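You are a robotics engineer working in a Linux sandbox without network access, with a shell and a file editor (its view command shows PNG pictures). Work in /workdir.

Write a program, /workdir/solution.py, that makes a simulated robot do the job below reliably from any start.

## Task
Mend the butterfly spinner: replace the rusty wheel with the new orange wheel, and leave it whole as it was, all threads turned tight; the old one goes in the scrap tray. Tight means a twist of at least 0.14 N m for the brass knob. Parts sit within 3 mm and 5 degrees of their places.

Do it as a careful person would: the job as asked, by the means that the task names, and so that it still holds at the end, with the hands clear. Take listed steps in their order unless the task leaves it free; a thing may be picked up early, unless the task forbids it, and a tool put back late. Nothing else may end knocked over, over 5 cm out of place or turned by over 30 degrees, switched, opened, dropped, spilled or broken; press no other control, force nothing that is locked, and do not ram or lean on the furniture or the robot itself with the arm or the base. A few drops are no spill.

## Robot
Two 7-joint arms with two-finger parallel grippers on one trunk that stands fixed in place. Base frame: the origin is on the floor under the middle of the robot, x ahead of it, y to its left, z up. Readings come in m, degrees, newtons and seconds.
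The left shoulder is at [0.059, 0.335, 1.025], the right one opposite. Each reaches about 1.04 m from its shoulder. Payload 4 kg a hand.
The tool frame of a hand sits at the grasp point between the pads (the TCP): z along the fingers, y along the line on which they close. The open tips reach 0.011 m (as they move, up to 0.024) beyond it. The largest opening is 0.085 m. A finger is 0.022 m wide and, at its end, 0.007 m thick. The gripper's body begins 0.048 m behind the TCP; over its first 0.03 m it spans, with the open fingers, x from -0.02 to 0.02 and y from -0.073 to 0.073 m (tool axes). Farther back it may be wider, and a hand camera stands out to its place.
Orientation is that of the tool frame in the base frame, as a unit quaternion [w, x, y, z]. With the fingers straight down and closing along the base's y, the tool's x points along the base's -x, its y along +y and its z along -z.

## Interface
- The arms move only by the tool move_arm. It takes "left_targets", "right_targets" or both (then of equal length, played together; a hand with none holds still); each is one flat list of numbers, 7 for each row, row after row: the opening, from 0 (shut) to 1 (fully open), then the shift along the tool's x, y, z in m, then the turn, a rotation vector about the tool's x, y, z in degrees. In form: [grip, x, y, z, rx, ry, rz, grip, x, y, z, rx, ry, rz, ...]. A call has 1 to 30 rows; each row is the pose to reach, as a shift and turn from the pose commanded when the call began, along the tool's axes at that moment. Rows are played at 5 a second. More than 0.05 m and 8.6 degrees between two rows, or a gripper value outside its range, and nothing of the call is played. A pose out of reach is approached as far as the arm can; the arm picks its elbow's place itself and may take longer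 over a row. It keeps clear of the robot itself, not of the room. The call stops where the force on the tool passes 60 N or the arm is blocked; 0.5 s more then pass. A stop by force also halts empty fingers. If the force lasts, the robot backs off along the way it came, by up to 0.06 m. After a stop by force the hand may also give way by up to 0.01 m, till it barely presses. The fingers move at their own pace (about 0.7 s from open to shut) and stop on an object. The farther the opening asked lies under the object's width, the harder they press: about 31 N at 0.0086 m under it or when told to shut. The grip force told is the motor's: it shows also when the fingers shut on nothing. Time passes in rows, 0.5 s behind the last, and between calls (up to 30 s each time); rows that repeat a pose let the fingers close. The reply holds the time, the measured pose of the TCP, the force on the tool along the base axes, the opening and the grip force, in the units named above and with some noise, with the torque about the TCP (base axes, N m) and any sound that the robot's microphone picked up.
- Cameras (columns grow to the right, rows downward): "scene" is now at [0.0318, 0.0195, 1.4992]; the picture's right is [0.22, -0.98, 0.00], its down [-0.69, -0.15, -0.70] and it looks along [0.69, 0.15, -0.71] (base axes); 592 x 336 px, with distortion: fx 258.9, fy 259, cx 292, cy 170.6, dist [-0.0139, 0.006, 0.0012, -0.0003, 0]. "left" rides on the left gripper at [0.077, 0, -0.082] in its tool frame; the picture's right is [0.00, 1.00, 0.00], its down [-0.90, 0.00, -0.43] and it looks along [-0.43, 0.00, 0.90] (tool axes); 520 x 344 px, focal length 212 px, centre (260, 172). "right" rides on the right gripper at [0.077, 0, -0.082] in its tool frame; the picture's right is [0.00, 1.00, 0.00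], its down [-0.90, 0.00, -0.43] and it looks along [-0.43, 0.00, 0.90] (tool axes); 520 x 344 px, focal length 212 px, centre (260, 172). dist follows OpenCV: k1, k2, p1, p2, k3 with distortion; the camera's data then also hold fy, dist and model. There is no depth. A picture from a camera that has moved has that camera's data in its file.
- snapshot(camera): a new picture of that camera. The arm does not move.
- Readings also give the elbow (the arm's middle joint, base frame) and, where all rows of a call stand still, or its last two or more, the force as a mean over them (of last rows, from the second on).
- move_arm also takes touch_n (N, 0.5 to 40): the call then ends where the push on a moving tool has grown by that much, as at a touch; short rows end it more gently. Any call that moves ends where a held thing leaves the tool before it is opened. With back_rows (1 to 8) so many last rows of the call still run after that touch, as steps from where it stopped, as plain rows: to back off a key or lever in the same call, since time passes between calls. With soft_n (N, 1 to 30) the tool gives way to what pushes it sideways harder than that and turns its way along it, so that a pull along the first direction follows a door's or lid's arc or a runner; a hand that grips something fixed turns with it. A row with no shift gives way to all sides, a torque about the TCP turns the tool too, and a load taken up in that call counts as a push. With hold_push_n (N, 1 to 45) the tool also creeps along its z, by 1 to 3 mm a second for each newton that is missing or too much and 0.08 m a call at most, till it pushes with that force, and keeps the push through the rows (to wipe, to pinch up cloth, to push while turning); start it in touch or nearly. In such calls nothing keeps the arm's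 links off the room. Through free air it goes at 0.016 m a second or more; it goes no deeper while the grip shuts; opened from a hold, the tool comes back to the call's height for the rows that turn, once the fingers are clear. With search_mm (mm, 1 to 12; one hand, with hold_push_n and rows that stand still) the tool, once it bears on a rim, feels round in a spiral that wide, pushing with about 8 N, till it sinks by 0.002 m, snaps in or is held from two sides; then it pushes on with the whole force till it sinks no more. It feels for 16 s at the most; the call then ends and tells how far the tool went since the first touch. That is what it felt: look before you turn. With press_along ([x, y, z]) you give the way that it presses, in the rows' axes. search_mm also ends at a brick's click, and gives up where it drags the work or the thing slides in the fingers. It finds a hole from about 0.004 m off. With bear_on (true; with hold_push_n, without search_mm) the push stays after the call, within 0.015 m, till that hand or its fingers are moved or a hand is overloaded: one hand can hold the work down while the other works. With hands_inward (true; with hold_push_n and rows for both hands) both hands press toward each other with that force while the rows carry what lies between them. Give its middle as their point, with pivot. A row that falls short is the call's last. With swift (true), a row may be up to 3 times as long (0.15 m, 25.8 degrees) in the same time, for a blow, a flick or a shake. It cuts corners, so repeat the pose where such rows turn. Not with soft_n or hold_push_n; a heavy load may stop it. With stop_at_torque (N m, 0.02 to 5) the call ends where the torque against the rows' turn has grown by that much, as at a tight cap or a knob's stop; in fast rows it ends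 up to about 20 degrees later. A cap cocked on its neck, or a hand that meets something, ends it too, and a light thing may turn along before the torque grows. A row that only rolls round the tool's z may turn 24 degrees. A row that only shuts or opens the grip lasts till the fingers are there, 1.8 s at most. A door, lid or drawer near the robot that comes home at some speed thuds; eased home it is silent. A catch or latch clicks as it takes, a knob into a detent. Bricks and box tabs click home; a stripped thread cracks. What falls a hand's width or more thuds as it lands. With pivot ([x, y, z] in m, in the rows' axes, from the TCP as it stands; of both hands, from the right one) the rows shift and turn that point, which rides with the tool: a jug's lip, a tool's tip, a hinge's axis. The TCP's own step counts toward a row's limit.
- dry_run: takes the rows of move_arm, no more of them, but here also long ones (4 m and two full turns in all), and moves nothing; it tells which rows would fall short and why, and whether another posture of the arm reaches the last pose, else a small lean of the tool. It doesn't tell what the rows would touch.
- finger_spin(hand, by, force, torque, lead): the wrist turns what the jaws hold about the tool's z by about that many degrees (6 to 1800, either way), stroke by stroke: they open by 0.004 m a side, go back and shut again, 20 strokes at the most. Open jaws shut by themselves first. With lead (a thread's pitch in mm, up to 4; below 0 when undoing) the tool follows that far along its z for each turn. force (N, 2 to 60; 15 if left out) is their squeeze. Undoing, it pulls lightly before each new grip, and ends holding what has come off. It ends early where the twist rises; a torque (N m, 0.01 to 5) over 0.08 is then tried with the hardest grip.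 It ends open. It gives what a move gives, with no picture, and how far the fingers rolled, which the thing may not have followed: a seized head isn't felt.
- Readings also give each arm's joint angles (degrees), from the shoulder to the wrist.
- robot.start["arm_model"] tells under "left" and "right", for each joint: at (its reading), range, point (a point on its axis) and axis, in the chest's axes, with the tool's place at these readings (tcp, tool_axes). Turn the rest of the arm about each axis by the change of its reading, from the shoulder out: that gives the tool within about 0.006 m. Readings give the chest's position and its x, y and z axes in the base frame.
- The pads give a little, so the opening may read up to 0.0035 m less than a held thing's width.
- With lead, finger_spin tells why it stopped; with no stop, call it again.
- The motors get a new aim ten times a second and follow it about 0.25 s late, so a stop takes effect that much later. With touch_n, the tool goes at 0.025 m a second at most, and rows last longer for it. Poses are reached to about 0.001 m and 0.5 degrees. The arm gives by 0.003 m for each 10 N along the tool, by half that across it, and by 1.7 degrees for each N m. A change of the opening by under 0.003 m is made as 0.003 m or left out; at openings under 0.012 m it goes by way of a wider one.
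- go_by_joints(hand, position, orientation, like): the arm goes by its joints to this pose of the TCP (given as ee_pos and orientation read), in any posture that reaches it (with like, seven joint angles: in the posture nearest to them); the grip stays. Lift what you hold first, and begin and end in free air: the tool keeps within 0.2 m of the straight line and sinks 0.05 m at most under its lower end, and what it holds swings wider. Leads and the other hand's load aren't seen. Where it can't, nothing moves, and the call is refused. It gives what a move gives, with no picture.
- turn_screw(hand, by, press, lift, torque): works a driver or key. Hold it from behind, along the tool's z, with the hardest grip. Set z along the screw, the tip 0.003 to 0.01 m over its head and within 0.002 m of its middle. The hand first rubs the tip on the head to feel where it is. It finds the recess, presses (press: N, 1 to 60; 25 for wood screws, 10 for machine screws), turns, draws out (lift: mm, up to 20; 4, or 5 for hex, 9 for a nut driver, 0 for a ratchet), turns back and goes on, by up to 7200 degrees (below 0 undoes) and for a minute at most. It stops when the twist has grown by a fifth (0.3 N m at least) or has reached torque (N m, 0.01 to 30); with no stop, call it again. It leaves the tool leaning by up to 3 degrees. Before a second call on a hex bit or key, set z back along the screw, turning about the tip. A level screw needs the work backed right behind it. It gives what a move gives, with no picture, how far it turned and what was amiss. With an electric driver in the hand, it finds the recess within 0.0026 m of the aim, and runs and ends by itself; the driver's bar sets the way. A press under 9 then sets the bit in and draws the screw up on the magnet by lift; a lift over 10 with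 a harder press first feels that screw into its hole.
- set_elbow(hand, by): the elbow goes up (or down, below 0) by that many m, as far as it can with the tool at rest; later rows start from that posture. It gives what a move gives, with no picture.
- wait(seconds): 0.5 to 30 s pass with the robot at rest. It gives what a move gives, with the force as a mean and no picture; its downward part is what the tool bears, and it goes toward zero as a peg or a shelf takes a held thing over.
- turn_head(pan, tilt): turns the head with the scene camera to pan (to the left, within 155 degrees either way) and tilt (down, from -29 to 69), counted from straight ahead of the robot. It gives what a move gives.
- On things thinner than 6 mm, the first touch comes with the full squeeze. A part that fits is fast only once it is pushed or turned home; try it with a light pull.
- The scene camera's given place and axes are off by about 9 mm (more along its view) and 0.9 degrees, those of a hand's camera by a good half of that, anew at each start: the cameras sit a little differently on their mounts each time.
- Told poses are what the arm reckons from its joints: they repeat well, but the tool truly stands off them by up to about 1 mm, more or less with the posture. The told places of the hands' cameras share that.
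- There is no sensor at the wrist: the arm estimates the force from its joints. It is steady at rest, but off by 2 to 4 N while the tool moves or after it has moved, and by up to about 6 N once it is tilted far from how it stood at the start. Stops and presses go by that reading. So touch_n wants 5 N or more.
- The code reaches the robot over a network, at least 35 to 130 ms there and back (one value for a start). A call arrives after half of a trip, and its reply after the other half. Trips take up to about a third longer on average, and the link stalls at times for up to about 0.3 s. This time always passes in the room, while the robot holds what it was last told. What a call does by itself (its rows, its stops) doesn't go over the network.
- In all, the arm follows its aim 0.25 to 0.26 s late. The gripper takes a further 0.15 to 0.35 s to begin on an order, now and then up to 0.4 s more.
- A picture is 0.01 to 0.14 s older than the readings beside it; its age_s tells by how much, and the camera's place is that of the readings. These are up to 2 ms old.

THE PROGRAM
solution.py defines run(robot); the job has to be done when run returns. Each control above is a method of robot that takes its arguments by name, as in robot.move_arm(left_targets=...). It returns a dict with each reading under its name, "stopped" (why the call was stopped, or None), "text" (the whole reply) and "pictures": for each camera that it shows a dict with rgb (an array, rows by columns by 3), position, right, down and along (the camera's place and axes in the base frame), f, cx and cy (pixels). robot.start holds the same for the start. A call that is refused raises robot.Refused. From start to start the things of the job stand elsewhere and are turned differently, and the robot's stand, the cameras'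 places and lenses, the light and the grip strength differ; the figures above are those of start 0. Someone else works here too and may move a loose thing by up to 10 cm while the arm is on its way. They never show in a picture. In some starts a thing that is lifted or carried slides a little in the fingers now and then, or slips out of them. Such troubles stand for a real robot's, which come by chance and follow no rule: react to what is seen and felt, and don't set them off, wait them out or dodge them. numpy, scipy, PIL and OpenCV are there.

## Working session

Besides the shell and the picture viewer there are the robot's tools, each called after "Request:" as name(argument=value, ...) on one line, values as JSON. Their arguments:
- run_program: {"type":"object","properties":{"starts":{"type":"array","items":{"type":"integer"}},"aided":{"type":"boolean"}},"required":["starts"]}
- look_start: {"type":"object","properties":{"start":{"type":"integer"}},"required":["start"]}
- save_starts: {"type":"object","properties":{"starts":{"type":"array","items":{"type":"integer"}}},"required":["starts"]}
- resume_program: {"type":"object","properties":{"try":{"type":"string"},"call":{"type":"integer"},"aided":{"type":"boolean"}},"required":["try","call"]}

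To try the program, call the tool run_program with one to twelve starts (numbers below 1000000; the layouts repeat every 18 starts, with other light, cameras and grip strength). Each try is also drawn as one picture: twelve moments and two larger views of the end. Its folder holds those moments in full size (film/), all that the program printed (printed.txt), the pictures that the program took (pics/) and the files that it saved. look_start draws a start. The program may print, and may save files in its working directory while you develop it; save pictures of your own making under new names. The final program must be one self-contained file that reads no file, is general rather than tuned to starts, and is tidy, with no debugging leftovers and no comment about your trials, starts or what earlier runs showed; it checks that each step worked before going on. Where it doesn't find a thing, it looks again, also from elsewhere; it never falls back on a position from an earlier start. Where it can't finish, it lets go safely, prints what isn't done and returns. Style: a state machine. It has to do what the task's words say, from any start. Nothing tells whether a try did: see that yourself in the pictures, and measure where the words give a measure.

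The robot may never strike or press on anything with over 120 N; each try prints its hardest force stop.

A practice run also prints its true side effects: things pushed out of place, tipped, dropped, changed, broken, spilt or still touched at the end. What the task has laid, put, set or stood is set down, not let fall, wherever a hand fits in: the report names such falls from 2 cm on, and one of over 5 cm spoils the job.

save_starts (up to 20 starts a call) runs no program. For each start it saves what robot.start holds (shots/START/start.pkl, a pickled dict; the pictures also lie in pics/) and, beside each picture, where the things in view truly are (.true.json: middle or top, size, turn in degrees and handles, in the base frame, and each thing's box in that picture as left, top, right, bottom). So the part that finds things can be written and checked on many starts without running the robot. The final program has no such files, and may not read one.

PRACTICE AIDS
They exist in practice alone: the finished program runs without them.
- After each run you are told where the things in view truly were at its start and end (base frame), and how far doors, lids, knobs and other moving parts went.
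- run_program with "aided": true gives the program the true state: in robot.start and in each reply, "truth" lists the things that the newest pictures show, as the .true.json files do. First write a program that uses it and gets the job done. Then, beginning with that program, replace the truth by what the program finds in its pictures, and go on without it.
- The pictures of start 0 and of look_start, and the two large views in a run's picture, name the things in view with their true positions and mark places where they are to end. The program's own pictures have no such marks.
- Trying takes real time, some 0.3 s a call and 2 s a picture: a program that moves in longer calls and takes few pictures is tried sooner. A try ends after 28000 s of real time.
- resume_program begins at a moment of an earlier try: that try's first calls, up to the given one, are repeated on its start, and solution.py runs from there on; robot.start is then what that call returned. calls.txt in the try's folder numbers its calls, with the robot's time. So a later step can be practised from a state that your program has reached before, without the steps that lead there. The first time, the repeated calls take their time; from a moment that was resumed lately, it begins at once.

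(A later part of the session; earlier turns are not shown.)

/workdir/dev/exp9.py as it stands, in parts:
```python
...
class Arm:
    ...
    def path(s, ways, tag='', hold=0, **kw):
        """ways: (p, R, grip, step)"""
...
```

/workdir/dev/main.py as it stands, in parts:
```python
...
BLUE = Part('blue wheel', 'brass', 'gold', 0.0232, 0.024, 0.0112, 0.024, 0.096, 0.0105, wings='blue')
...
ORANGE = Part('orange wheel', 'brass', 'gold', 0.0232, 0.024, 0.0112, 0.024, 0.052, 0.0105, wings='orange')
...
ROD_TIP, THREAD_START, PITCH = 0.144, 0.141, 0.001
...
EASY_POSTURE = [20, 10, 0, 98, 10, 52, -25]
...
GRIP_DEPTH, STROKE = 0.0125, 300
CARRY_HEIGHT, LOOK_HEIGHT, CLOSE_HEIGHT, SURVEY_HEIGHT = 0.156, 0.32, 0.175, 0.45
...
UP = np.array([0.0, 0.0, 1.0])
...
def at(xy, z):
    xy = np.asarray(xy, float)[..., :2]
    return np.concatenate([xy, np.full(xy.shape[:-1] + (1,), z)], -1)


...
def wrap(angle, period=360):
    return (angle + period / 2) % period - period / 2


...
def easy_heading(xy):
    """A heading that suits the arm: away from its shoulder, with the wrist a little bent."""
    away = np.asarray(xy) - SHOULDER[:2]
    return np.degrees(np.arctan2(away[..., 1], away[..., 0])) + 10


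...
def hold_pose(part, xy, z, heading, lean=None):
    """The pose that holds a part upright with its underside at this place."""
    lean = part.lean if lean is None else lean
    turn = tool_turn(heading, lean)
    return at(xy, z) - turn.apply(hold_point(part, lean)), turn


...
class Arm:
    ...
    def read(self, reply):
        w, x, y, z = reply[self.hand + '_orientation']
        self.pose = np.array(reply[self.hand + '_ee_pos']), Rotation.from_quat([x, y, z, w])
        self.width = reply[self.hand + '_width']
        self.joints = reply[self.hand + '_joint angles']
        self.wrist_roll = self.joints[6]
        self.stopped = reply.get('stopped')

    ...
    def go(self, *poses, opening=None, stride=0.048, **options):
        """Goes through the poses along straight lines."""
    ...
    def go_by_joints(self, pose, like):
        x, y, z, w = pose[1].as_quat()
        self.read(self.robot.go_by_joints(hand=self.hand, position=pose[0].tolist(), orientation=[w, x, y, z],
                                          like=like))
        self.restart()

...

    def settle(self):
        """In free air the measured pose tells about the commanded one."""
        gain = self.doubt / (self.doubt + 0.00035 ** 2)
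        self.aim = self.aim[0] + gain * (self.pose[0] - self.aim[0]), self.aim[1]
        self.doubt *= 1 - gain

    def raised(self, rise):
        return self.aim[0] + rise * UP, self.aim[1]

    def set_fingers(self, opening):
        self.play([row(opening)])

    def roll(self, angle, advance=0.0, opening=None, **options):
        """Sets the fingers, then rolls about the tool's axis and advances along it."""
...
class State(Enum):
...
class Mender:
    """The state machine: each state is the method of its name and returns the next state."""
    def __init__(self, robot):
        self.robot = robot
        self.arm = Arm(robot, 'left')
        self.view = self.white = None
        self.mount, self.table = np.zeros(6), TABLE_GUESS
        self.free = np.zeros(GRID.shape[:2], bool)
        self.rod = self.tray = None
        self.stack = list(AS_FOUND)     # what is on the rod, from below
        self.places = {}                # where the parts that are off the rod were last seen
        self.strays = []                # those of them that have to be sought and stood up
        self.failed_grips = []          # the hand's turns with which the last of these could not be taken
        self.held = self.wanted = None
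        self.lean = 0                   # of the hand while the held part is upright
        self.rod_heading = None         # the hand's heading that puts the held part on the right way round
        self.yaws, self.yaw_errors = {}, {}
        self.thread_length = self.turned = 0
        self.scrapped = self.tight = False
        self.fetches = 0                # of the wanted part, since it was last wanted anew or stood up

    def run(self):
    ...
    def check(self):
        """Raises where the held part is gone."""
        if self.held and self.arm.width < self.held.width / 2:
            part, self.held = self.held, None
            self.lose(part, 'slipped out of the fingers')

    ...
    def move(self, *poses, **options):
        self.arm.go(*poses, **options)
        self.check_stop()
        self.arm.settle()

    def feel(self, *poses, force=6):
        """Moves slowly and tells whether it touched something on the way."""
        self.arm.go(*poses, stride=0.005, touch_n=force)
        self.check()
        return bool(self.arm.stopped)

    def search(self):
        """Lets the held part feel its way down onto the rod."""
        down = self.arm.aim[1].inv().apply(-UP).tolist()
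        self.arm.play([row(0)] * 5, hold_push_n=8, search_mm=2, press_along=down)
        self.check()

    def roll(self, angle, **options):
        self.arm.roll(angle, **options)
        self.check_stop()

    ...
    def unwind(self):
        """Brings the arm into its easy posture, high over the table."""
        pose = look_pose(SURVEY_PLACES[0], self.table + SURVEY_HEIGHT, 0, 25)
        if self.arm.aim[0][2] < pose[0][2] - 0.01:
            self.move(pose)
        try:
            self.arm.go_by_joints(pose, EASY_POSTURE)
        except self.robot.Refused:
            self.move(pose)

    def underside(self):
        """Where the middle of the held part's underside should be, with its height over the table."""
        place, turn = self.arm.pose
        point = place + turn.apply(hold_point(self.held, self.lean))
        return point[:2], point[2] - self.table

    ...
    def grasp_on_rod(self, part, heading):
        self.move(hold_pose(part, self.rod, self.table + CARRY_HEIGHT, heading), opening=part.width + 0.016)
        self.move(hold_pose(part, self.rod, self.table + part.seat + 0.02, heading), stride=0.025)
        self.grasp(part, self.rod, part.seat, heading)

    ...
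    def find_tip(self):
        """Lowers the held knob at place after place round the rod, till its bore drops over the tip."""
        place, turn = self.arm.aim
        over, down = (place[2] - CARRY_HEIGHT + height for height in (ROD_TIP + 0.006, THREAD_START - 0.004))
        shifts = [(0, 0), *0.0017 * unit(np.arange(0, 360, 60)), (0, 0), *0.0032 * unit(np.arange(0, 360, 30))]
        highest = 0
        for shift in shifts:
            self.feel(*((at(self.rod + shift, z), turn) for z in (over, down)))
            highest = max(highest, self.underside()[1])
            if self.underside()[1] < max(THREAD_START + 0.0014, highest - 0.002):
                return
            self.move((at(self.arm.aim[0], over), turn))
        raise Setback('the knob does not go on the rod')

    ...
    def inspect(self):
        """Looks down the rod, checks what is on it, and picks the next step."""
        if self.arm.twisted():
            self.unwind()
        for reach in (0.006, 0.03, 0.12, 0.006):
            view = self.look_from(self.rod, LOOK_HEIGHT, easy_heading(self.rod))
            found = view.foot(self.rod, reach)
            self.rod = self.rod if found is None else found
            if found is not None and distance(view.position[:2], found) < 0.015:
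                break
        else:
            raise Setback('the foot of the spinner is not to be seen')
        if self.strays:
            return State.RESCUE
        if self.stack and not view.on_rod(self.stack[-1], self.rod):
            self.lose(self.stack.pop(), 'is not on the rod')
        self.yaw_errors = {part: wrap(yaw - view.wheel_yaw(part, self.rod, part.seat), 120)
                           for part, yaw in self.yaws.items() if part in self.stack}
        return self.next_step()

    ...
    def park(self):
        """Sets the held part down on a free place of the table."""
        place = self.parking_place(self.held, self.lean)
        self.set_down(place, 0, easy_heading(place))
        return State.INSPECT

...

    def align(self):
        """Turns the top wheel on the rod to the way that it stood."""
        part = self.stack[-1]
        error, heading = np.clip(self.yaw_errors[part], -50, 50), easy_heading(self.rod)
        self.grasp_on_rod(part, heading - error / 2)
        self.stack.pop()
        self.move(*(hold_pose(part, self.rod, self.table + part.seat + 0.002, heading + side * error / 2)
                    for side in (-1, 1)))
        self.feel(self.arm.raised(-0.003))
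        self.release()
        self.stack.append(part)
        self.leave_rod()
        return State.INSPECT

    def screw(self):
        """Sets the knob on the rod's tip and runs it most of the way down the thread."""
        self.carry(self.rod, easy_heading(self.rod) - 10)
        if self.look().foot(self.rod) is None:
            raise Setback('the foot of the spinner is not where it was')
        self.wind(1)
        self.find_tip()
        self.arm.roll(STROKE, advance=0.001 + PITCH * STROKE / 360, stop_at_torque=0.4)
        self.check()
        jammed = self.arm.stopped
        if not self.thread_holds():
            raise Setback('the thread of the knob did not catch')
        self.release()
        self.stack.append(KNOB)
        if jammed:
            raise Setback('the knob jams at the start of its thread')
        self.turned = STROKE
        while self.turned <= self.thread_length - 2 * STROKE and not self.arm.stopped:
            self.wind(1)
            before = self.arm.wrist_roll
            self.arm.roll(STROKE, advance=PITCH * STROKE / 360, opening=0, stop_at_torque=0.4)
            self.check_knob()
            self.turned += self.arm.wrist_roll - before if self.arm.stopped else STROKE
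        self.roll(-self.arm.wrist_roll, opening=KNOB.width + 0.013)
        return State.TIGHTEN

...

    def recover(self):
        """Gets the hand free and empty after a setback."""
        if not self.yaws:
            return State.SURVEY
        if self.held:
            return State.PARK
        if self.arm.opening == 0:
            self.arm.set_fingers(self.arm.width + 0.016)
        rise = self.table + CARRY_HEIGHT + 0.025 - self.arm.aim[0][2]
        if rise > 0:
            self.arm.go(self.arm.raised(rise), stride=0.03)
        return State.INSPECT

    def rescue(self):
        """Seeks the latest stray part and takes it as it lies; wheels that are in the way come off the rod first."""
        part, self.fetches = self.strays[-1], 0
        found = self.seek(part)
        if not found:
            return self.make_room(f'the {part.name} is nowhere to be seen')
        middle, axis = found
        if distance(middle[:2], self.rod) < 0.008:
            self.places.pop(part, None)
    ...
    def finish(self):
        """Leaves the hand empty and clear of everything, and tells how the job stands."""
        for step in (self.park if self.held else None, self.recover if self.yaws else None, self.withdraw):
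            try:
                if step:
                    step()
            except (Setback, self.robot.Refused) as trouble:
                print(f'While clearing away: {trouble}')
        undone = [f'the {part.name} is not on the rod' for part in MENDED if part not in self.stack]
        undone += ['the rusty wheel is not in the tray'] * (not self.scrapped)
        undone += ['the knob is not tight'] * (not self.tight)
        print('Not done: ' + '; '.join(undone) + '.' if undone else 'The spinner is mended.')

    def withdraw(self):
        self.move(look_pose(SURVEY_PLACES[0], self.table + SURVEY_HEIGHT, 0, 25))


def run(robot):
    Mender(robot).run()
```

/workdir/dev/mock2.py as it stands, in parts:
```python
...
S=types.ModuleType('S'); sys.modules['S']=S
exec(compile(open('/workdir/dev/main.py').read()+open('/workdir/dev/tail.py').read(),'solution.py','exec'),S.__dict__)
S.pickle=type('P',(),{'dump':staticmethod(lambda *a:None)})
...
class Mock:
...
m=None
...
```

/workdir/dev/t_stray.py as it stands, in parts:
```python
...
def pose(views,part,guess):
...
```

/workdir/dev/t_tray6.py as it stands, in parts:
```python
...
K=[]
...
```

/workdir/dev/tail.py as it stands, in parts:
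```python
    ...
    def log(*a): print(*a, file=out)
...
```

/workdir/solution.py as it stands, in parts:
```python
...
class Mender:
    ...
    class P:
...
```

Request:
resume_program(try="020_start7040", call=219)

```text
start 7040: the program ran to its end; ended at 417 s after 40 calls; force stops 0; side effects: spinner knob is still touched; picture: runs/023_start7040/film.png
truly, at the start (base frame, m): cast iron spinner foot middle [0.655, 0.022, 0.812], turned -113.0 degrees; new orange wheel middle [0.709, 0.28, 0.756], turned 18.0 degrees; green bead middle [0.655, 0.022, 0.826], turned -113.0 degrees; blue wheel middle [0.663, 0.01, 0.85], turned -53.0 degrees; brass knob middle [0.655, 0.022, 0.892], turned -113.0 degrees; rusty wheel middle [0.647, 0.008, 0.807], turned -113.0 degrees; spinner scrap top [0.698, -0.28, 0.744], turned -90.0 degrees
truly, at the end (base frame, m): cast iron spinner foot middle [0.655, 0.023, 0.812], turned -113.0 degrees; new orange wheel middle [0.67, 0.021, 0.808], turned 7.0 degrees; green bead middle [0.655, 0.023, 0.826], turned -114.0 degrees; blue wheel middle [0.663, 0.01, 0.85], turned -52.0 degrees; red bead middle [0.655, 0.023, 0.867], turned -115.0 degrees; brass knob middle [0.656, 0.021, 0.906], turned 98.0 degrees; rusty wheel middle [0.688, -0.295, 0.759], turned -130.0 degrees; spinner scrap top [0.698, -0.28, 0.744], turned -90.0 degrees; scrap tray middle [0.698, -0.28, 0.752], turned -90.0 degrees; leaflet middle [1.03, -0.052, 0.873], turned -105.0 degrees
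6, 61.3, 45.5, 38.2, -38.7, 89.9, -125.6] stopped in row 4 
move_arm [0.6541, 0.0233, 0.9118] [-1.1, 1.0, 1.2] [-0.27, -0.03, 0.08] [39.4, 61.1, 45.4, 37.9, -38.3, 90.5, -125.7] stopped in row 4 
move_arm [0.6522, 0.0214, 0.9117] [-1.1, 0.7, 2.7] [-0.25, 0.08, 0.12] [40.2, 60.5, 45.3, 39.4, -37.9, 89.3, -125.5] stopped in row 4 
move_arm [0.651, 0.0198, 0.9115] [-1.4, 1.3, 3.2] [-0.34, 0.04, 0.17] [40.3, 60.2, 45.0, 40.0, -38.0, 88.8, -125.4] stopped in row 4 
move_arm [0.6531, 0.0199, 0.9115] [-1.7, 0.3, 2.5] [-0.19, -0.06, 0.16] [40.0, 60.7, 44.9, 38.8, -37.6, 89.5, -125.9] stopped in row 4 
move_arm [0.6544, 0.0185, 0.9116] [-2.8, 1.0, 4.1] [-0.36, -0.23, 0.11] [39.7, 61.0, 44.6, 37.8, -37.6, 89.9, -126.3] stopped in row 4 
move_arm [0.655, 0.0213, 0.9083] [1.0, -0.6, 2.7] [-0.13, -0.27, 0.16] [39.8, 60.8, 44.4, 39.1, -37.3, 88.8, -125.8] stopped in row 4 
move_arm [0.655, 0.0212, 0.908] [-5.4, 0.8, 0.1] [-0.25, -0.29, 0.18] [39.1, 61.0, 43.8, 38.3, -37.5, 89.4, -125.9] stopped in row 4 
move_arm [0.6558, 0.0227, 0.911] [-0.9, 1.4, 3.2] [-0.35, 0.01, 0.13] [39.4, 60.7, 43.9, 38.5, -36.8, 89.3, -126.0] stopped in row 4 
move_arm [0.6561, 0.0233, 0.9105] [-1.4, 0.4, 2.9] [-0.13, -0.05, 0.12] [38.7, 60.9, 43.3, 37.9, -37.0, 89.7, -125.9] stopped in row 4 
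move_arm [0.6529, 0.0235, 0.9106] [-1.9, -0.5, 2.5] [-0.01, -0.13, 0.21] [39.7, 60.2, 43.5, 39.8, -36.3, 88.6, -125.7] stopped in row 4 
move_arm [0.6522, 0.0231, 0.9106] [-1.2, 0.4, 2.9] [-0.17, -0.03, 0.22] [39.8, 60.0, 43.3, 40.1, -36.1, 88.4, -125.7] stopped in row 4 
move_arm [0.6511, 0.0219, 0.9106] [-1.7, 0.9, 3.9] [-0.24, -0.05, 0.16] [40.0, 59.9, 43.1, 40.3, -35.9, 88.2, -125.8] stopped in row 4 
move_arm [0.6499, 0.0207, 0.9103] [-1.3, -0.2, 2.0] [-0.1, -0.05, 0.13] [40.0, 59.6, 42.8, 40.9, -36.0, 87.8, -126.2] stopped in row 4 
move_arm [0.6508, 0.0189, 0.9103] [-1.7, 1.2, 2.5] [-0.22, -0.1, 0.19] [39.8, 60.1, 42.6, 39.5, -35.7, 88.5, -126.4] stopped in row 4 
move_arm [0.6513, 0.018, 0.9103] [-1.9, 0.2, 3.6] [-0.25, -0.12, 0.18] [39.7, 60.3, 42.4, 39.2, -35.5, 88.7, -126.7] stopped in row 4 
move_arm [0.6531, 0.0174, 0.9103] [-1.1, 0.1, 2.7] [-0.13, -0.07, 0.11] [39.2, 60.4, 42.0, 38.5, -35.7, 88.8, -126.8] stopped in row 4 
move_arm [0.6551, 0.0179, 0.9101] [-1.9, 0.8, 3.3] [-0.17, -0.19, 0.06] [38.9, 61.0, 41.9, 37.1, -35.3, 89.6, -127.3] stopped in row 4 
move_arm [0.6564, 0.0194, 0.9102] [-1.3, -0.2, 2.8] [-0.13, -0.08, 0.13] [38.5, 60.7, 41.5, 37.6, -35.4, 89.2, -126.9] stopped in row 4
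```

```bash
cd /workdir && python3 - <<'EOF'
p='dev/main.py'; s=open(p).read()
def rep(a,b,n=1):
    global s
    assert s.count(a)==n,(a,s.count(a)); s=s.replace(a,b)
def between(a,b,new):
    global s
    i=s.index(a); j=s.index(b,i); s=s[:i]+new+s[j:]
rep('''        if self.arm.aim[0][2] < pose[0][2] - 0.01:
            self.move(pose)
        try:
            self.arm.go_by_joints(pose, EASY_POSTURE)
        except self.robot.Refused:
            self.move(pose)
''','''        if self.arm.aim[0][2] < pose[0][2] - 0.01:
            self.arm.go(pose)
            if self.arm.stopped:
                self.arm.go(self.arm.raised(pose[0][2] - self.arm.aim[0][2]))
        try:
            self.arm.go_by_joints(pose, EASY_POSTURE)
        except self.robot.Refused:
            self.move(pose)
        self.check()
''')
rep('''            if self.underside()[1] < max(THREAD_START + 0.0014, highest - 0.002):
                return
''','''            if self.underside()[1] < max(THREAD_START + 0.0014, highest - 0.002):
                self.feel((at(self.arm.aim[0], down), turn), force=8)
                return
''')
rep("advance=0.001 + PITCH * STROKE / 360","advance=0.0015 + PITCH * STROKE / 360")
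between('    def align(self):','        self.stack.pop()\n','''    def align(self):
        """Turns the top wheel on the rod to the way that it stood, with the fingers between its wires."""
        part, easy = self.stack[-1], easy_heading(self.rod)
        error = self.yaw_errors[part]
        # What an earlier turn has left over is partly added to the later ones.
        self.extra_turns[part] = self.extra_turns[part] + np.clip(error, -8, 8) / 2 if part in self.extra_turns else 0
        turn = np.clip(error + self.extra_turns[part], -40, 40)
        heading = easy + wrap(self.yaws[part] - error + turn / 2 - easy, 60)
        self.grasp_on_rod(part, heading - turn / 2)
''')
rep("heading + side * error / 2)","heading + side * turn / 2)")
rep("self.yaws, self.yaw_errors = {}, {}","self.yaws, self.yaw_errors, self.extra_turns = {}, {}, {}")
between('    def recover(self):','    def rescue(self):','''    def recover(self):
        """Gets the hand free after a setback, and the arm back into its easy posture."""
        if not self.yaws:
            return State.SURVEY
        if self.arm.opening == 0 and not self.held:
            self.arm.set_fingers(self.arm.width + 0.016)
        rise = self.table + CARRY_HEIGHT + 0.04 - self.arm.aim[0][2]
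        if rise > 0:
            self.arm.go(self.arm.raised(rise), stride=0.03)
        if self.arm.points_down():
            self.arm.roll(-self.arm.wrist_roll)
        self.unwind()
        return State.PARK if self.held else State.INSPECT

''')
rep('''    def settle(self):''','''    def points_down(self):
        return self.aim[1].apply(UP)[2] < -0.99

    def settle(self):''')
between('''        for step in (self.park if self.held''','''        undone = [f'the''','''        for _ in range(4):
            try:
                if self.recover() is not State.PARK:
                    break
                self.park()
            except (Setback, self.robot.Refused) as trouble:
                print(f'While clearing away: {trouble}')
''')
between('''    def withdraw(self):''','''def run(robot):''','\n')
open(p,'w').write(s)
EOF
tail -28 dev/main.py; awk 'length>120' dev/main.py; python3 dev/mock2.py 0 0 3 5 && python3 dev/mock2.py 0.004 0.01 3 5 7 9 11 2>&1 | grep -v '^   '
```

```text
            return self.make_room(f'the {part.name} is out of reach')
        self.failed_grips.append(grip.turn)
        self.reach_for(part, grip.place, grip.turn)
        self.close_on(part, grip.lean, tolerance=0.01)
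        self.failed_grips.clear()
        del self.places[part]
        if grip.stands:
            self.strays.pop()
        self.move(self.arm.raised(self.table + CARRY_HEIGHT + part.span / 2 - middle[2]), stride=0.02)
        return State.PARK

    def finish(self):
        """Leaves the hand empty and clear of everything, and tells how the job stands."""
        for _ in range(4):
            try:
                if self.recover() is not State.PARK:
                    break
                self.park()
            except (Setback, self.robot.Refused) as trouble:
                print(f'While clearing away: {trouble}')
        undone = [f'the {part.name} is not on the rod' for part in MENDED if part not in self.stack]
        undone += ['the rusty wheel is not in the tray'] * (not self.scrapped)
        undone += ['the knob is not tight'] * (not self.tight)
        print('Not done: ' + '; '.join(undone) + '.' if undone else 'The spinner is mended.')


def run(robot):
    Mender(robot).run()
The spinner is mended.
3 371 thread 2150.0 [('rust', 0), ('gree', 1), ('blue', 1), ('red ', 1), ('bras', 1), ('oran', 1)] [ 0. -0.]
The spinner is mended.
5 376 thread 2150.0 [('rust', 0), ('gree', 1), ('blue', 1), ('red ', 1), ('bras', 1), ('oran', 1)] [0. 0.]
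PARK: the red bead slipped out of the fingers
TAKE: the blue wheel slipped out of the fingers
TAKE: the rusty wheel slipped out of the fingers
The spinner is mended.
3 481 thread 2150.0 [('rust', 0), ('gree', 1), ('blue', 1), ('red ', 1), ('bras', 1), ('oran', 1)] [-0.  0.]
THREAD: the red bead slipped out of the fingers
The spinner is mended.
5 426 thread 2150.0 [('rust', 0), ('gree', 1), ('blue', 1), ('red ', 1), ('bras', 1), ('oran', 1)] [0. 0.]
The spinner is mended.
7 370 thread 2150.0 [('rust', 0), ('gree', 1), ('blue', 1), ('red ', 1), ('bras', 1), ('oran', 1)] [0. 0.]
THREAD: the orange wheel slipped out of the fingers
FETCH: the fingers did not close on the brass knob
FETCH: the brass knob is hard to get at
PARK: the brass knob slipped out of the fingers
The spinner is mended.
9 542 thread 2150.0 [('rust', 0), ('gree', 1), ('blue', 1), ('red ', 1), ('bras', 1), ('oran', 1)] [ 0. -0.]
The spinner is mended.
11 366 thread 2150.0 [('rust', 0), ('gree', 1), ('blue', 1), ('red ', 1), ('bras', 1), ('oran', 1)] [-0.  0.]
```

```bash
cd /workdir && cat > dev/exp_align.py <<'EOF'


def experiment(M, log, views):
    todo = {ORANGE: [12, -30, 5, 0], BLUE: [-8, 25, -45, 6, 0]}; true = {}; missed = []
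    step = M.next_step
    def next_step():
        true.update({p: y for p, y in M.yaws.items() if p not in true})
        part = M.stack[-1] if M.stack else None
        if M.scrapped and todo.get(part) and abs(M.yaw_errors[part]) <= 2:
            new = true[part] + todo[part].pop(0)
            M.yaw_errors[part] = wrap(M.yaw_errors[part] + new - M.yaws[part], 120); M.yaws[part] = new
        log('            err', {p.name: round(float(e), 1) for p, e in M.yaw_errors.items()}, 'extra', {p.name: round(float(e), 1) for p, e in M.extra_turns.items()})
        return step()
    M.next_step = next_step
    tip = M.find_tip
    def find_tip():
        if missed: return tip()
        missed.append(1)
    M.find_tip = find_tip
    Mender.run(M)
EOF
cat dev/main.py dev/tail.py dev/exp_align.py > solution.py
```

```text
(no output)
```

Request:
run_program(starts=[7021,406,7040])

```text
start 7021: the program ran to its end; ended at 896 s after 523 calls; force stops 0; side effects: none; picture: runs/024_start7021/film.png
truly, at the start (base frame, m): cast iron spinner foot middle [0.705, 0.117, 0.812], turned -95.0 degrees; new orange wheel middle [0.741, 0.471, 0.756], turned 85.0 degrees; green bead middle [0.705, 0.117, 0.826], turned -95.0 degrees; blue wheel middle [0.717, 0.107, 0.85], turned -35.0 degrees; red bead middle [0.705, 0.117, 0.867], turned -95.0 degrees; brass knob middle [0.705, 0.117, 0.892], turned -95.0 degrees; rusty wheel middle [0.702, 0.1, 0.807], turned -95.0 degrees; spinner scrap top [0.698, -0.18, 0.744], turned -90.0 degrees
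truly, at the end (base frame, m): cast iron spinner foot middle [0.705, 0.117, 0.812], turned -95.0 degrees; new orange wheel middle [0.721, 0.119, 0.808], turned 23.0 degrees; green bead middle [0.705, 0.117, 0.826], turned -99.0 degrees; blue wheel middle [0.708, 0.132, 0.85], turned 85.0 degrees; red bead middle [0.706, 0.118, 0.867], turned -95.0 degrees; brass knob middle [0.705, 0.117, 0.892], turned 126.0 degrees; rusty wheel middle [0.698, -0.2, 0.759], turned -110.0 degrees; spinner scrap top [0.698, -0.18, 0.744], turned -90.0 degrees
TAKE: the rusty wheel slipped out of the fingers
SCREW: the thread of the knob did not catch
The spinner is mended.

start 406: the program ran to its end; ended at 914 s after 549 calls; force stops 0; side effects: none; picture: runs/024_start406/film.png
truly, at the start (base frame, m): cast iron spinner foot middle [0.633, 0.065, 0.812], turned -123.0 degrees; new orange wheel middle [0.726, 0.296, 0.756], turned -10.0 degrees; green bead middle [0.633, 0.065, 0.826], turned -123.0 degrees; blue wheel middle [0.638, 0.051, 0.85], turned -63.0 degrees; red bead middle [0.633, 0.065, 0.867], turned -123.0 degrees; brass knob middle [0.633, 0.065, 0.892], turned -123.0 degrees; rusty wheel middle [0.622, 0.052, 0.807], turned -123.0 degrees; spinner scrap top [0.698, -0.18, 0.744], turned -90.0 degrees
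truly, at the end (base frame, m): cast iron spinner foot middle [0.633, 0.065, 0.812], turned -123.0 degrees; new orange wheel middle [0.647, 0.06, 0.808], turned -4.0 degrees; green bead middle [0.633, 0.065, 0.826], turned -11.0 degrees; blue wheel middle [0.642, 0.076, 0.85], turned 56.0 degrees; red bead middle [0.633, 0.065, 0.867], turned -123.0 degrees; brass knob middle [0.633, 0.065, 0.892], turned 73.0 degrees; rusty wheel middle [0.69, -0.197, 0.759], turned -135.0 degrees; spinner scrap top [0.698, -0.18, 0.744], turned -90.0 degrees
THREAD: the green bead slipped out of the fingers
SCREW: the thread of the knob did not catch
FETCH: the brass knob does not stand where it was seen
FETCH: the brass knob is hard to get at
The spinner is mended.

start 7040: the program ran to its end; ended at 740 s after 432 calls; force stops 0; side effects: none; picture: runs/024_start7040/film.png
truly, at the start (base frame, m): cast iron spinner foot middle [0.655, 0.022, 0.812], turned -113.0 degrees; new orange wheel middle [0.709, 0.28, 0.756], turned 18.0 degrees; green bead middle [0.655, 0.022, 0.826], turned -113.0 degrees; blue wheel middle [0.663, 0.01, 0.85], turned -53.0 degrees; brass knob middle [0.655, 0.022, 0.892], turned -113.0 degrees; rusty wheel middle [0.647, 0.008, 0.807], turned -113.0 degrees; spinner scrap top [0.698, -0.28, 0.744], turned -90.0 degrees
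truly, at the end (base frame, m): cast iron spinner foot middle [0.655, 0.023, 0.812], turned -113.0 degrees; new orange wheel middle [0.67, 0.02, 0.808], turned 6.0 degrees; green bead middle [0.655, 0.023, 0.826], turned -108.0 degrees; blue wheel middle [0.661, 0.037, 0.85], turned 69.0 degrees; red bead middle [0.655, 0.022, 0.867], turned -113.0 degrees; brass knob middle [0.655, 0.023, 0.892], turned 100.0 degrees; rusty wheel middle [0.69, -0.296, 0.759], turned -129.0 degrees; spinner scrap top [0.698, -0.28, 0.744], turned -90.0 degrees
SCREW: the thread of the knob did not catch
The spinner is mended.
```

```bash
cd /workdir; for r in runs/024_*; do echo "== $r"; grep '^## ALIGN\|^## THREAD.*wheel\|   err' $r/log.txt | sed "s/ wheel//g; s/'//g; s/  */ /g; s/## //; s/orange/o/g; s/blue/b/g" | awk '/ALIGN|THREAD/{s=$1; getline; print s, $0}' ; awk '/^## SCREW/{c++} c==1' $r/log.txt | sed -n 5,14p | cut -c1-125;  awk '/^## SCREW/{c++} c==2' $r/log.txt | sed -n 5,14p | cut -c1-125; done
```

```text
== runs/024_start406
THREAD  err {o: 11.6} extra {}
ALIGN  err {o: -43.0} extra {o: 0.0}
ALIGN  err {o: 35.2} extra {o: -4.0}
ALIGN  err {o: -5.2} extra {o: 0.0}
ALIGN  err {o: 3.8} extra {o: -2.6}
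ALIGN  err {o: 1.6} extra {o: -0.7}
THREAD  err {o: 1.5, b: -2.6} extra {o: -0.7}
ALIGN  err {o: 1.5, b: -7.9} extra {o: -0.7, b: 0.0}
ALIGN  err {o: 1.5, b: 3.5} extra {o: -0.7, b: -3.9}
ALIGN  err {o: 1.3, b: 3.0} extra {o: -0.7, b: -2.2}
ALIGN  err {o: 1.5, b: 34.6} extra {o: -0.7, b: -0.6}
ALIGN  err {o: 1.8, b: 48.2} extra {o: -0.7, b: 3.4}
ALIGN  err {o: -1.2, b: 12.5} extra {o: -0.7, b: 7.4}
ALIGN  err {o: 1.6, b: -12.7} extra {o: -0.7, b: 11.4}
ALIGN  err {o: 1.6, b: -7.9} extra {o: -0.7, b: 7.4}
ALIGN  err {o: 1.5, b: -3.7} extra {o: -0.7, b: 3.4}
ALIGN  err {o: 1.4, b: 49.4} extra {o: -0.7, b: 1.5}
ALIGN  err {o: 1.5, b: 8.5} extra {o: -0.7, b: 5.5}
ALIGN  err {o: 1.8, b: -8.9} extra {o: -0.7, b: 9.5}
ALIGN  err {o: 2.1, b: -5.6} extra {o: -0.7, b: 5.5}
ALIGN  err {o: 1.6, b: -2.9} extra {o: -0.7, b: 2.8}
ALIGN  err {o: 1.6, b: -7.3} extra {o: -0.7, b: 1.3}
ALIGN  err {o: 1.5, b: 2.5} extra {o: -0.7, b: -2.3}
ALIGN  err {o: 1.5, b: 1.7} extra {o: -0.7, b: -1.1}
 463  670.4 move_a p [633.8, 64.4, 921.1] F [0.5, 0.7, -1.5] w 26.9 j [45, 57, 57, 53, -45, 88, -127] e 1.25   
 464  675.6 move_a p [633.8, 65.1, 918.5] F [-0.2, -0.4, -0.8] w 26.9 j [6, 61, -60, 51, 49, 88, 128] e 1.23 {'stop_at_torque
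 465  676.6 move_a p [633.9, 64.7, 921.7] F [0.1, -0.7, -2.0] w 26.9 j [6, 61, -60, 50, 49, 88, 128] e 1.24   
 466  678.5 move_a p [633.9, 64.5, 934.1] F [0.7, -0.2, -2.2] w 26.9 j [6, 60, -60, 49, 48, 90, 129] e 1.24 {'touch_n': 7}  
!! Setback('the thread of the knob did not catch')
## RECOVER brass knob
 467  679.3 move_a p [633.8, 64.7, 935.2] F [1.3, 0.0, -2.4] w 26.9 j [6, 60, -60, 49, 48, 90, 129] e 1.24   
 468  681.7 move_a p [633.3, 64.5, 935.7] F [0.7, -0.4, -1.1] w 26.9 j [39, 52, 39, 51, -30, 85, 37] e 1.28   
 469  683.7 move_a p [513.4, 200.8, 1081.0] F [-0.1, -0.2, -1.9] w 26.9 j [82, 10, 72, 101, -6, 51, -10] e 1.44   
 470  687.7 go_by_ p [515.0, 200.3, 1083.2] F [-0.1, 0.3, -1.2] w 26.9 j [23, 6, 2, 99, 11, 52, -26] e 1.44 {'hand': 'left', 
 524  772.0 move_a p [632.8, 64.5, 920.6] F [0.6, -0.4, -1.3] w 27.2 j [43, 56, 50, 53, -39, 86, -125] e 1.26   
 525  773.8 move_a p [632.0, 65.2, 905.4] F [-0.6, 0.4, 0.2] w 27.2 j [43, 56, 50, 55, -39, 83, -124] e 1.26 {'touch_n': 6} s
 526  774.5 move_a p [632.0, 65.3, 905.3] F [-2.3, 1.1, 4.5] w 27.2 j [43, 56, 50, 55, -40, 83, -124] e 1.26 {'touch_n': 8}  
 527  779.8 move_a p [631.6, 64.7, 904.3] F [-4.1, 1.2, 6.6] w 27.2 j [5, 62, -60, 52, 50, 86, 131] e 1.23 {'stop_at_torque':
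 528  781.3 move_a p [631.6, 64.7, 904.3] F [-2.5, -0.3, -5.1] w 27.2 j [5, 62, -60, 52, 50, 86, 132] e 1.23   
 529  782.9 move_a p [631.6, 64.7, 904.3] F [-4.6, 1.3, 6.1] w 27.2 j [5, 62, -60, 52, 50, 86, 132] e 1.23   
 530  784.7 move_a p [631.6, 64.8, 904.4] F [0.1, -0.8, -0.2] w 43.5 j [5, 62, -60, 53, 50, 86, 132] e 1.23   
 531  789.8 move_a p [632.2, 64.8, 899.5] F [0.6, 1.6, -0.9] w 40.5 j [45, 59, 58, 56, -47, 85, -103] e 1.24   
 532  795.7 move_a p [631.9, 64.7, 898.1] F [-2.0, -0.7, -1.1] w 27.5 j [4, 65, -69, 53, 58, 89, 147] e 1.21 {'stop_at_torque
 533  801.5 move_a p [632.4, 64.9, 898.6] F [0.5, -0.7, -0.8] w 40.8 j [47, 61, 65, 56, -52, 87, -98] e 1.23   
== runs/024_start7021
THREAD  err {o: 11.1} extra {}
ALIGN  err {o: -42.4} extra {o: 0.0}
ALIGN  err {o: -4.0} extra {o: -4.0}
ALIGN  err {o: 5.8} extra {o: -6.0}
ALIGN  err {o: 3.2} extra {o: -3.1}
ALIGN  err {o: 3.1} extra {o: -1.6}
ALIGN  err {o: 35.1} extra {o: -0.0}
ALIGN  err {o: -4.7} extra {o: 4.0}
ALIGN  err {o: -5.0} extra {o: 1.7}
ALIGN  err {o: -5.1} extra {o: -0.8}
ALIGN  err {o: 4.3} extra {o: -3.4}
ALIGN  err {o: 1.2} extra {o: -1.2}
THREAD  err {o: 1.2, b: -8.4} extra {o: -1.2}
ALIGN  err {o: 1.1, b: 33.7} extra {o: -1.2, b: 0.0}
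ALIGN  err {o: 1.2, b: 48.7} extra {o: -1.2, b: 4.0}
ALIGN  err {o: -1.1, b: 11.1} extra {o: -1.2, b: 8.0}
ALIGN  err {o: 1.2, b: -14.6} extra {o: -1.2, b: 12.0}
ALIGN  err {o: 1.3, b: -7.6} extra {o: -1.2, b: 8.0}
ALIGN  err {o: 1.2, b: -4.5} extra {o: -1.2, b: 4.2}
ALIGN  err {o: 1.0, b: 49.5} extra {o: -1.2, b: 1.9}
ALIGN  err {o: 1.1, b: 10.3} extra {o: -1.2, b: 5.9}
ALIGN  err {o: 1.3, b: -4.9} extra {o: -1.2, b: 9.9}
ALIGN  err {o: 1.4, b: -6.7} extra {o: -1.2, b: 7.5}
ALIGN  err {o: 1.3, b: 6.4} extra {o: -1.2, b: 4.1}
ALIGN  err {o: 1.3, b: 5.3} extra {o: -1.2, b: 7.3}
ALIGN  err {o: 1.5, b: -0.1} extra {o: -1.2, b: 10.0}
 473  706.1 move_a p [705.7, 116.6, 920.0] F [-0.4, 0.3, 0.1] w 28.1 j [29, 63, 48, 32, -42, 94, -138] e 1.21   
 474  711.8 move_a p [705.1, 116.0, 917.0] F [0.3, 1.0, -0.5] w 28.1 j [9, 65, -44, 30, 39, 93, 138] e 1.21 {'stop_at_torque'
 475  712.9 move_a p [705.5, 116.0, 920.4] F [-0.5, 1.3, -0.9] w 28.1 j [9, 65, -44, 29, 39, 93, 138] e 1.21   
 476  714.9 move_a p [705.6, 116.3, 932.5] F [-0.3, 0.9, -1.5] w 28.1 j [10, 64, -44, 27, 39, 95, 139] e 1.21 {'touch_n': 7} 
!! Setback('the thread of the knob did not catch')
## RECOVER brass knob
 477  715.7 move_a p [705.5, 116.5, 934.7] F [-0.5, 0.5, -2.0] w 28.1 j [10, 64, -44, 26, 39, 95, 139] e 1.21   
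 478  718.6 move_a p [705.0, 116.0, 934.7] F [-1.0, 0.9, -0.3] w 28.1 j [24, 61, 28, 28, -25, 94, 17] e 1.23   
 479  721.0 move_a p [514.8, 201.8, 1081.6] F [0.8, 0.9, -1.0] w 28.1 j [66, 7, 51, 100, 1, 51, -17] e 1.44   
 480  724.1 go_by_ p [514.8, 199.6, 1081.7] F [1.0, 0.5, -1.6] w 28.1 j [22, 6, 1, 99, 11, 52, -26] e 1.44 {'hand': 'left', '
 498  751.8 move_a p [704.9, 115.9, 919.7] F [0.2, 0.9, -0.9] w 28.1 j [26, 61, 35, 32, -30, 92, -137] e 1.22   
 499  753.7 move_a p [705.1, 116.6, 904.4] F [0.6, 0.1, 2.5] w 28.1 j [27, 62, 34, 34, -30, 89, -136] e 1.22 {'touch_n': 6} s
 500  754.5 move_a p [705.1, 116.6, 904.4] F [-0.5, 0.8, 5.7] w 28.1 j [27, 62, 35, 34, -30, 89, -137] e 1.22 {'touch_n': 8} 
 501  760.2 move_a p [705.2, 117.0, 903.7] F [-3.1, 3.3, 7.0] w 28.1 j [8, 65, -46, 33, 41, 90, 140] e 1.2 {'stop_at_torque':
 502  761.8 move_a p [705.2, 117.0, 903.7] F [-0.7, 3.0, -4.2] w 28.1 j [8, 65, -46, 33, 41, 90, 140] e 1.2   
 503  763.4 move_a p [705.2, 117.0, 903.7] F [-2.9, 3.9, 5.9] w 28.1 j [8, 65, -46, 33, 41, 90, 140] e 1.21   
 504  765.1 move_a p [705.2, 117.0, 903.9] F [0.2, 1.3, 0.2] w 44.0 j [8, 65, -46, 33, 41, 90, 140] e 1.21   
 505  770.9 move_a p [705.4, 116.1, 898.6] F [0.1, 1.9, -0.6] w 39.9 j [30, 64, 49, 36, -42, 91, -124] e 1.21   
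 506  777.0 move_a p [705.5, 116.8, 897.8] F [-1.2, 3.9, 0.0] w 27.5 j [7, 67, -55, 33, 49, 92, 148] e 1.19 {'stop_at_torque'
 507  783.2 move_a p [704.7, 116.5, 896.1] F [-0.1, 1.4, 1.1] w 40.5 j [31, 64, 53, 36, -46, 92, -121] e 1.2   
== runs/024_start7040
THREAD  err {o: 11.2} extra {}
ALIGN  err {o: -43.6} extra {o: 0.0}
ALIGN  err {o: 34.2} extra {o: -4.0}
ALIGN  err {o: -5.4} extra {o: 0.0}
ALIGN  err {o: 0.9} extra {o: -2.7}
THREAD  err {o: 0.8, b: -8.6} extra {o: -2.7}
ALIGN  err {o: 0.8, b: 34.4} extra {o: -2.7, b: 0.0}
ALIGN  err {o: 0.8, b: -2.9} extra {o: -2.7, b: 4.0}
ALIGN  err {o: 0.9, b: 50.6} extra {o: -2.7, b: 2.5}
ALIGN  err {o: -0.6, b: 13.5} extra {o: -2.7, b: 6.5}
ALIGN  err {o: 0.7, b: -11.1} extra {o: -2.7, b: 10.5}
ALIGN  err {o: 0.7, b: -17.0} extra {o: -2.7, b: 6.5}
ALIGN  err {o: 0.8, b: -2.6} extra {o: -2.7, b: 2.5}
ALIGN  err {o: 0.7, b: 49.9} extra {o: -2.7, b: 1.2}
ALIGN  err {o: 0.7, b: 7.8} extra {o: -2.7, b: 5.2}
ALIGN  err {o: 0.8, b: -7.1} extra {o: -2.7, b: 9.1}
ALIGN  err {o: 0.8, b: -5.4} extra {o: -2.7, b: 5.6}
ALIGN  err {o: 0.9, b: -2.4} extra {o: -2.7, b: 2.9}
ALIGN  err {o: 0.9, b: -6.7} extra {o: -2.7, b: 1.7}
ALIGN  err {o: 0.9, b: -2.0} extra {o: -2.7, b: -1.6}
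 382  558.7 move_a p [655.5, 21.2, 921.9] F [-0.7, 0.3, 0.8] w 26.8 j [39, 61, 44, 36, -37, 92, -134] e 1.23   
 383  564.2 move_a p [654.7, 21.8, 919.5] F [-1.2, -0.7, 1.6] w 26.8 j [17, 63, -44, 34, 38, 91, 140] e 1.22 {'stop_at_torque
 384  565.1 move_a p [654.5, 21.7, 922.6] F [-0.4, 0.9, -0.9] w 26.8 j [17, 63, -44, 34, 38, 91, 140] e 1.22   
 385  567.3 move_a p [655.0, 21.8, 934.6] F [-1.5, 1.7, 0.5] w 26.8 j [18, 62, -44, 32, 38, 93, 141] e 1.22 {'touch_n': 7}  
!! Setback('the thread of the knob did not catch')
## RECOVER brass knob
 386  568.0 move_a p [654.8, 21.7, 937.7] F [-0.5, 0.2, -0.2] w 26.8 j [18, 62, -44, 31, 38, 94, 141] e 1.22   
 387  570.8 move_a p [654.7, 22.1, 937.4] F [-0.1, 0.9, 1.5] w 26.8 j [36, 59, 36, 33, -30, 93, 22] e 1.24   
 388  573.0 move_a p [515.1, 199.3, 1085.4] F [-0.6, 0.7, -0.4] w 26.8 j [78, 10, 66, 99, -4, 53, -12] e 1.44   
 389  576.8 go_by_ p [515.0, 199.9, 1084.4] F [-2.0, 0.9, -0.2] w 26.8 j [20, 6, -2, 98, 12, 53, -27] e 1.44 {'hand': 'left',
 407  602.4 move_a p [654.0, 21.9, 923.5] F [-0.8, -0.3, 0.7] w 26.8 j [40, 60, 46, 37, -39, 92, -129] e 1.23   
 408  604.3 move_a p [654.9, 21.1, 908.4] F [-1.2, 1.7, 3.5] w 26.8 j [40, 61, 46, 39, -39, 89, -129] e 1.22 {'touch_n': 6} s
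 409  605.0 move_a p [654.9, 21.1, 908.4] F [-2.0, 1.2, 7.1] w 26.8 j [40, 61, 46, 39, -39, 89, -129] e 1.22 {'touch_n': 8}  
 410  610.5 move_a p [653.5, 19.2, 906.0] F [0.0, -0.9, 6.0] w 26.8 j [14, 66, -57, 36, 50, 92, 139] e 1.2 {'stop_at_torque':
 411  611.8 move_a p [653.5, 19.2, 906.1] F [2.1, -2.1, -2.6] w 26.8 j [14, 66, -57, 36, 50, 92, 139] e 1.2   
 412  613.1 move_a p [653.5, 19.2, 906.0] F [0.3, -0.9, 6.2] w 26.8 j [14, 66, -57, 36, 50, 92, 139] e 1.2   
 413  614.9 move_a p [653.5, 19.2, 906.0] F [-0.8, 1.8, 1.7] w 43.6 j [15, 66, -57, 36, 50, 92, 139] e 1.2   
 414  620.4 move_a p [654.0, 21.7, 900.2] F [-1.0, 0.3, 0.7] w 40.4 j [40, 61, 45, 40, -38, 89, -119] e 1.22   
 415  626.5 move_a p [653.1, 19.4, 899.0] F [-1.2, -2.2, 2.1] w 27.6 j [14, 67, -61, 37, 54, 92, 149] e 1.19 {'stop_at_torque
 416  633.0 move_a p [654.6, 21.4, 900.0] F [-1.0, 0.5, 0.1] w 40.8 j [41, 62, 50, 40, -43, 90, -116] e 1.22   
```

```bash
cd /workdir && cat > dev/t_bias2.py <<'EOF'
import sys,glob,re,numpy as np
sys.path.insert(0,'/workdir/dev'); import main as S
out={}
for r in sorted(glob.glob('runs/'+sys.argv[1])):
    segs=open(r+'/log.txt').read().split('\n## ')
    Y=lambda seg:{n:float(y) for n,y in re.findall(r"wheel_yaw \('(.*?)', (.*?)\)",seg)}
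    E=lambda seg:[eval(x) for x in re.search(r"err (\{.*?\}) extra (\{.*\})",seg).groups()]
    for k,seg in enumerate(segs[:-1]):
        if seg.startswith('ALIGN'):
            a,b=segs[k-1],segs[k+1]; rod=np.array(eval(re.findall(r"= foot \('', (\[.*?\])",a)[-1]))/1000
            n='blue wheel' if 'blue wheel' in Y(a) else 'orange wheel'
            turn=np.clip(E(a)[0][n]+E(b)[1][n],-40,40); easy=S.easy_heading(rod); y=Y(a)[n]
            h=easy+S.wrap(y+turn/2-easy,60); rel=round(abs(S.wrap(y+turn/2-h,120)))
            out.setdefault((n,rel),[]).append(f'{r[-3:]} h{h-easy:+.0f} t{turn:+.0f}: {S.wrap(Y(b)[n]-y-turn,120):+.1f}')
for k,v in out.items(): print(k,' | '.join(v),'\n')
EOF
python3 dev/t_bias2.py '024_*'
```

```text
('orange wheel', 0) 406 h+19 t+12: +1.1 | 406 h+5 t-40: -3.3 | 406 h-0 t+35: +0.2 | 406 h+14 t-8: -1.2 | 406 h+10 t+3: -0.9 | 021 h+26 t-40: +1.6 | 021 h+3 t-10: +0.2 | 021 h-1 t+3: -0.1 | 021 h+1 t+2: -1.5 | 021 h+2 t+3: -0.1 | 021 h+23 t+39: +0.6 | 040 h+18 t-40: -2.8 | 040 h+12 t+34: +0.5 | 040 h+26 t-8: +1.7 

('blue wheel', 60) 406 h+14 t-3: -0.2 | 406 h+7 t-12: +0.4 | 406 h+2 t+1: -0.7 | 406 h+3 t+2: -1.0 | 406 h+22 t+38: -1.6 | 406 h-22 t-5: +0.5 | 406 h-27 t-4: +0.3 | 406 h-30 t-2: +0.1 | 406 h-11 t+40: +0.9 | 406 h+19 t+18: -0.6 | 406 h+26 t-3: +0.0 | 406 h+23 t-3: +0.2 | 406 h+21 t-2: +0.0 | 406 h+15 t-10: -0.2 | 406 h+11 t+1: -0.6 | 021 h+29 t-8: -0.7 | 021 h-12 t+23: +2.6 | 021 h-1 t-7: -0.3 | 021 h-6 t-3: +0.2 | 021 h-9 t-3: -0.4 | 021 h+9 t+40: -0.8 | 040 h+21 t-9: -1.3 | 040 h-22 t+24: +0.7 | 040 h-12 t-5: +10.4 | 040 h-11 t-14: +0.1 | 040 h-19 t-1: -0.1 | 040 h+0 t+40: +2.1 | 040 h+27 t-8: +3.5 

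('blue wheel', 0) 406 h-1 t+40: -4.3 | 406 h+27 t+24: +1.3 | 021 h-17 t+38: -2.7 | 021 h+19 t+40: -2.4 | 021 h-22 t+20: -5.0 | 021 h-15 t+3: -6.8 | 021 h-22 t-3: -10.5 | 021 h-27 t+14: -12.6 | 021 h-25 t+15: -9.9 | 040 h-26 t+38: -1.1 | 040 h-8 t-0: -3.1 | 040 h+9 t+40: -3.0 | 040 h-29 t+17: -1.9 | 040 h-23 t-2: -0.3 | 040 h-26 t-3: -0.5 | 040 h-28 t-1: -0.9 

('orange wheel', 60) 021 h-20 t+11: +0.4 | 021 h-18 t-3: -1.6 | 021 h-24 t-6: +5.9 | 021 h-26 t-8: -0.9 | 021 h-29 t+3: +0.0 | 040 h-29 t+11: +1.6 
```

```bash
cd /workdir && python3 - <<'EOF'
p='dev/main.py'; s=open(p).read()
def between(a,b,new):
    global s
    i=s.index(a); j=s.index(b,i); s=s[:i]+new+s[j:]
between('    def align(self):','        self.feel(self.arm.raised(-0.003))\n','''    def align(self):
        """Turns the top wheel on the rod to the way that it stood, with the fingers between its wires."""
        part, easy = self.stack[-1], easy_heading(self.rod)
        error = self.yaw_errors[part]
        # Half of a small error that an earlier turn has left is added to the later ones.
        left_over = part in self.extra_turns and abs(error) < 20
        extra = self.extra_turns[part] = np.clip(self.extra_turns[part] + error / 2, -20, 20) if left_over else 0
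        turn = np.clip(error, -40, 40)
        heading = easy - turn / 2 + wrap(self.yaws[part] - error + turn / 2 - easy, 60)
        self.grasp_on_rod(part, heading)
        self.stack.pop()
        self.move(*(hold_pose(part, self.rod, self.table + part.seat + 0.002, heading + swing)
                    for swing in (0, turn + extra)))
''')
open(p,'w').write(s)
EOF
sed -n '/    def align/,/    def screw/p' dev/main.py; awk 'length>120' dev/main.py
cat > dev/mock_align.py <<'EOF'
import sys,os,numpy as np; sys.path.insert(0,'/workdir/dev'); import mock2 as K
S=K.S; os.chdir('/workdir/tmp'); keep={c:dict(c.__dict__) for c in (S.View,S.Mender)}
for i,bias in ((1,8),(3,-11),(5,0),(10,16)):
    for c,d in keep.items():
        for k,v in d.items():
            if callable(v): setattr(c,k,v)
    K.m=m=K.Mock(i,i); rel=S.Mender.release; n=[0]
    def release(M,rel=rel,bias=bias):
        p=M.held; rel(M)
        if p.wings and m.P[p]['rod']: m.P[p]['yaw']+=bias+m.rng.normal(0,1.3)+(45 if n[0]==0 else 0); n[0]+=1
    S.Mender.release=release; S.run(m); print(i,bias,'wheel releases on the rod',n[0],round(m.t))
EOF
python3 dev/mock_align.py && python3 dev/mock2.py 0.004 0.01 3 9 13 2>&1 | grep -v '^   ' && cp dev/main.py dev/main_v7.py && cp dev/main.py solution.py
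```

```text
    def align(self):
        """Turns the top wheel on the rod to the way that it stood, with the fingers between its wires."""
        part, easy = self.stack[-1], easy_heading(self.rod)
        error = self.yaw_errors[part]
        # Half of a small error that an earlier turn has left is added to the later ones.
        left_over = part in self.extra_turns and abs(error) < 20
        extra = self.extra_turns[part] = np.clip(self.extra_turns[part] + error / 2, -20, 20) if left_over else 0
        turn = np.clip(error, -40, 40)
        heading = easy - turn / 2 + wrap(self.yaws[part] - error + turn / 2 - easy, 60)
        self.grasp_on_rod(part, heading)
        self.stack.pop()
        self.move(*(hold_pose(part, self.rod, self.table + part.seat + 0.002, heading + swing)
                    for swing in (0, turn + extra)))
        self.feel(self.arm.raised(-0.003))
        self.release()
        self.stack.append(part)
        self.leave_rod()
        return State.INSPECT

    def screw(self):
The spinner is mended.
1 8 wheel releases on the rod 11 471
The spinner is mended.
3 -11 wheel releases on the rod 10 460
The spinner is mended.
5 0 wheel releases on the rod 6 417
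The spinner is mended.
10 16 wheel releases on the rod 13 488
PARK: the red bead slipped out of the fingers
TAKE: the blue wheel slipped out of the fingers
TAKE: the rusty wheel slipped out of the fingers
The spinner is mended.
3 481 thread 2150.0 [('rust', 0), ('gree', 1), ('blue', 1), ('red ', 1), ('bras', 1), ('oran', 1)] [-0.  0.]
THREAD: the orange wheel slipped out of the fingers
FETCH: the fingers did not close on the brass knob
FETCH: the brass knob is hard to get at
PARK: the brass knob slipped out of the fingers
The spinner is mended.
9 542 thread 2150.0 [('rust', 0), ('gree', 1), ('blue', 1), ('red ', 1), ('bras', 1), ('oran', 1)] [ 0. -0.]
PARK: the red bead slipped out of the fingers
SCRAP: the rusty wheel slipped out of the fingers
FETCH: the fingers did not close on the orange wheel
FETCH: the green bead does not stand where it was seen
FETCH: the green bead is hard to get at
PARK: the green bead slipped out of the fingers
FETCH: the brass knob is not where it was
The spinner is mended.
13 762 thread 2150.0 [('rust', 0), ('gree', 1), ('blue', 1), ('red ', 1), ('bras', 1), ('oran', 1)] [0. 0.]
```

```bash
cd /workdir && cat dev/main.py dev/tail.py > solution.py && python3 -c "print([s%18 for s in (20004,20023,20042,20061,20080,20099,20118,20137,20156,20175,20194,20213)])"
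```

```text
[6, 7, 8, 9, 10, 11, 12, 13, 14, 15, 16, 17]
```

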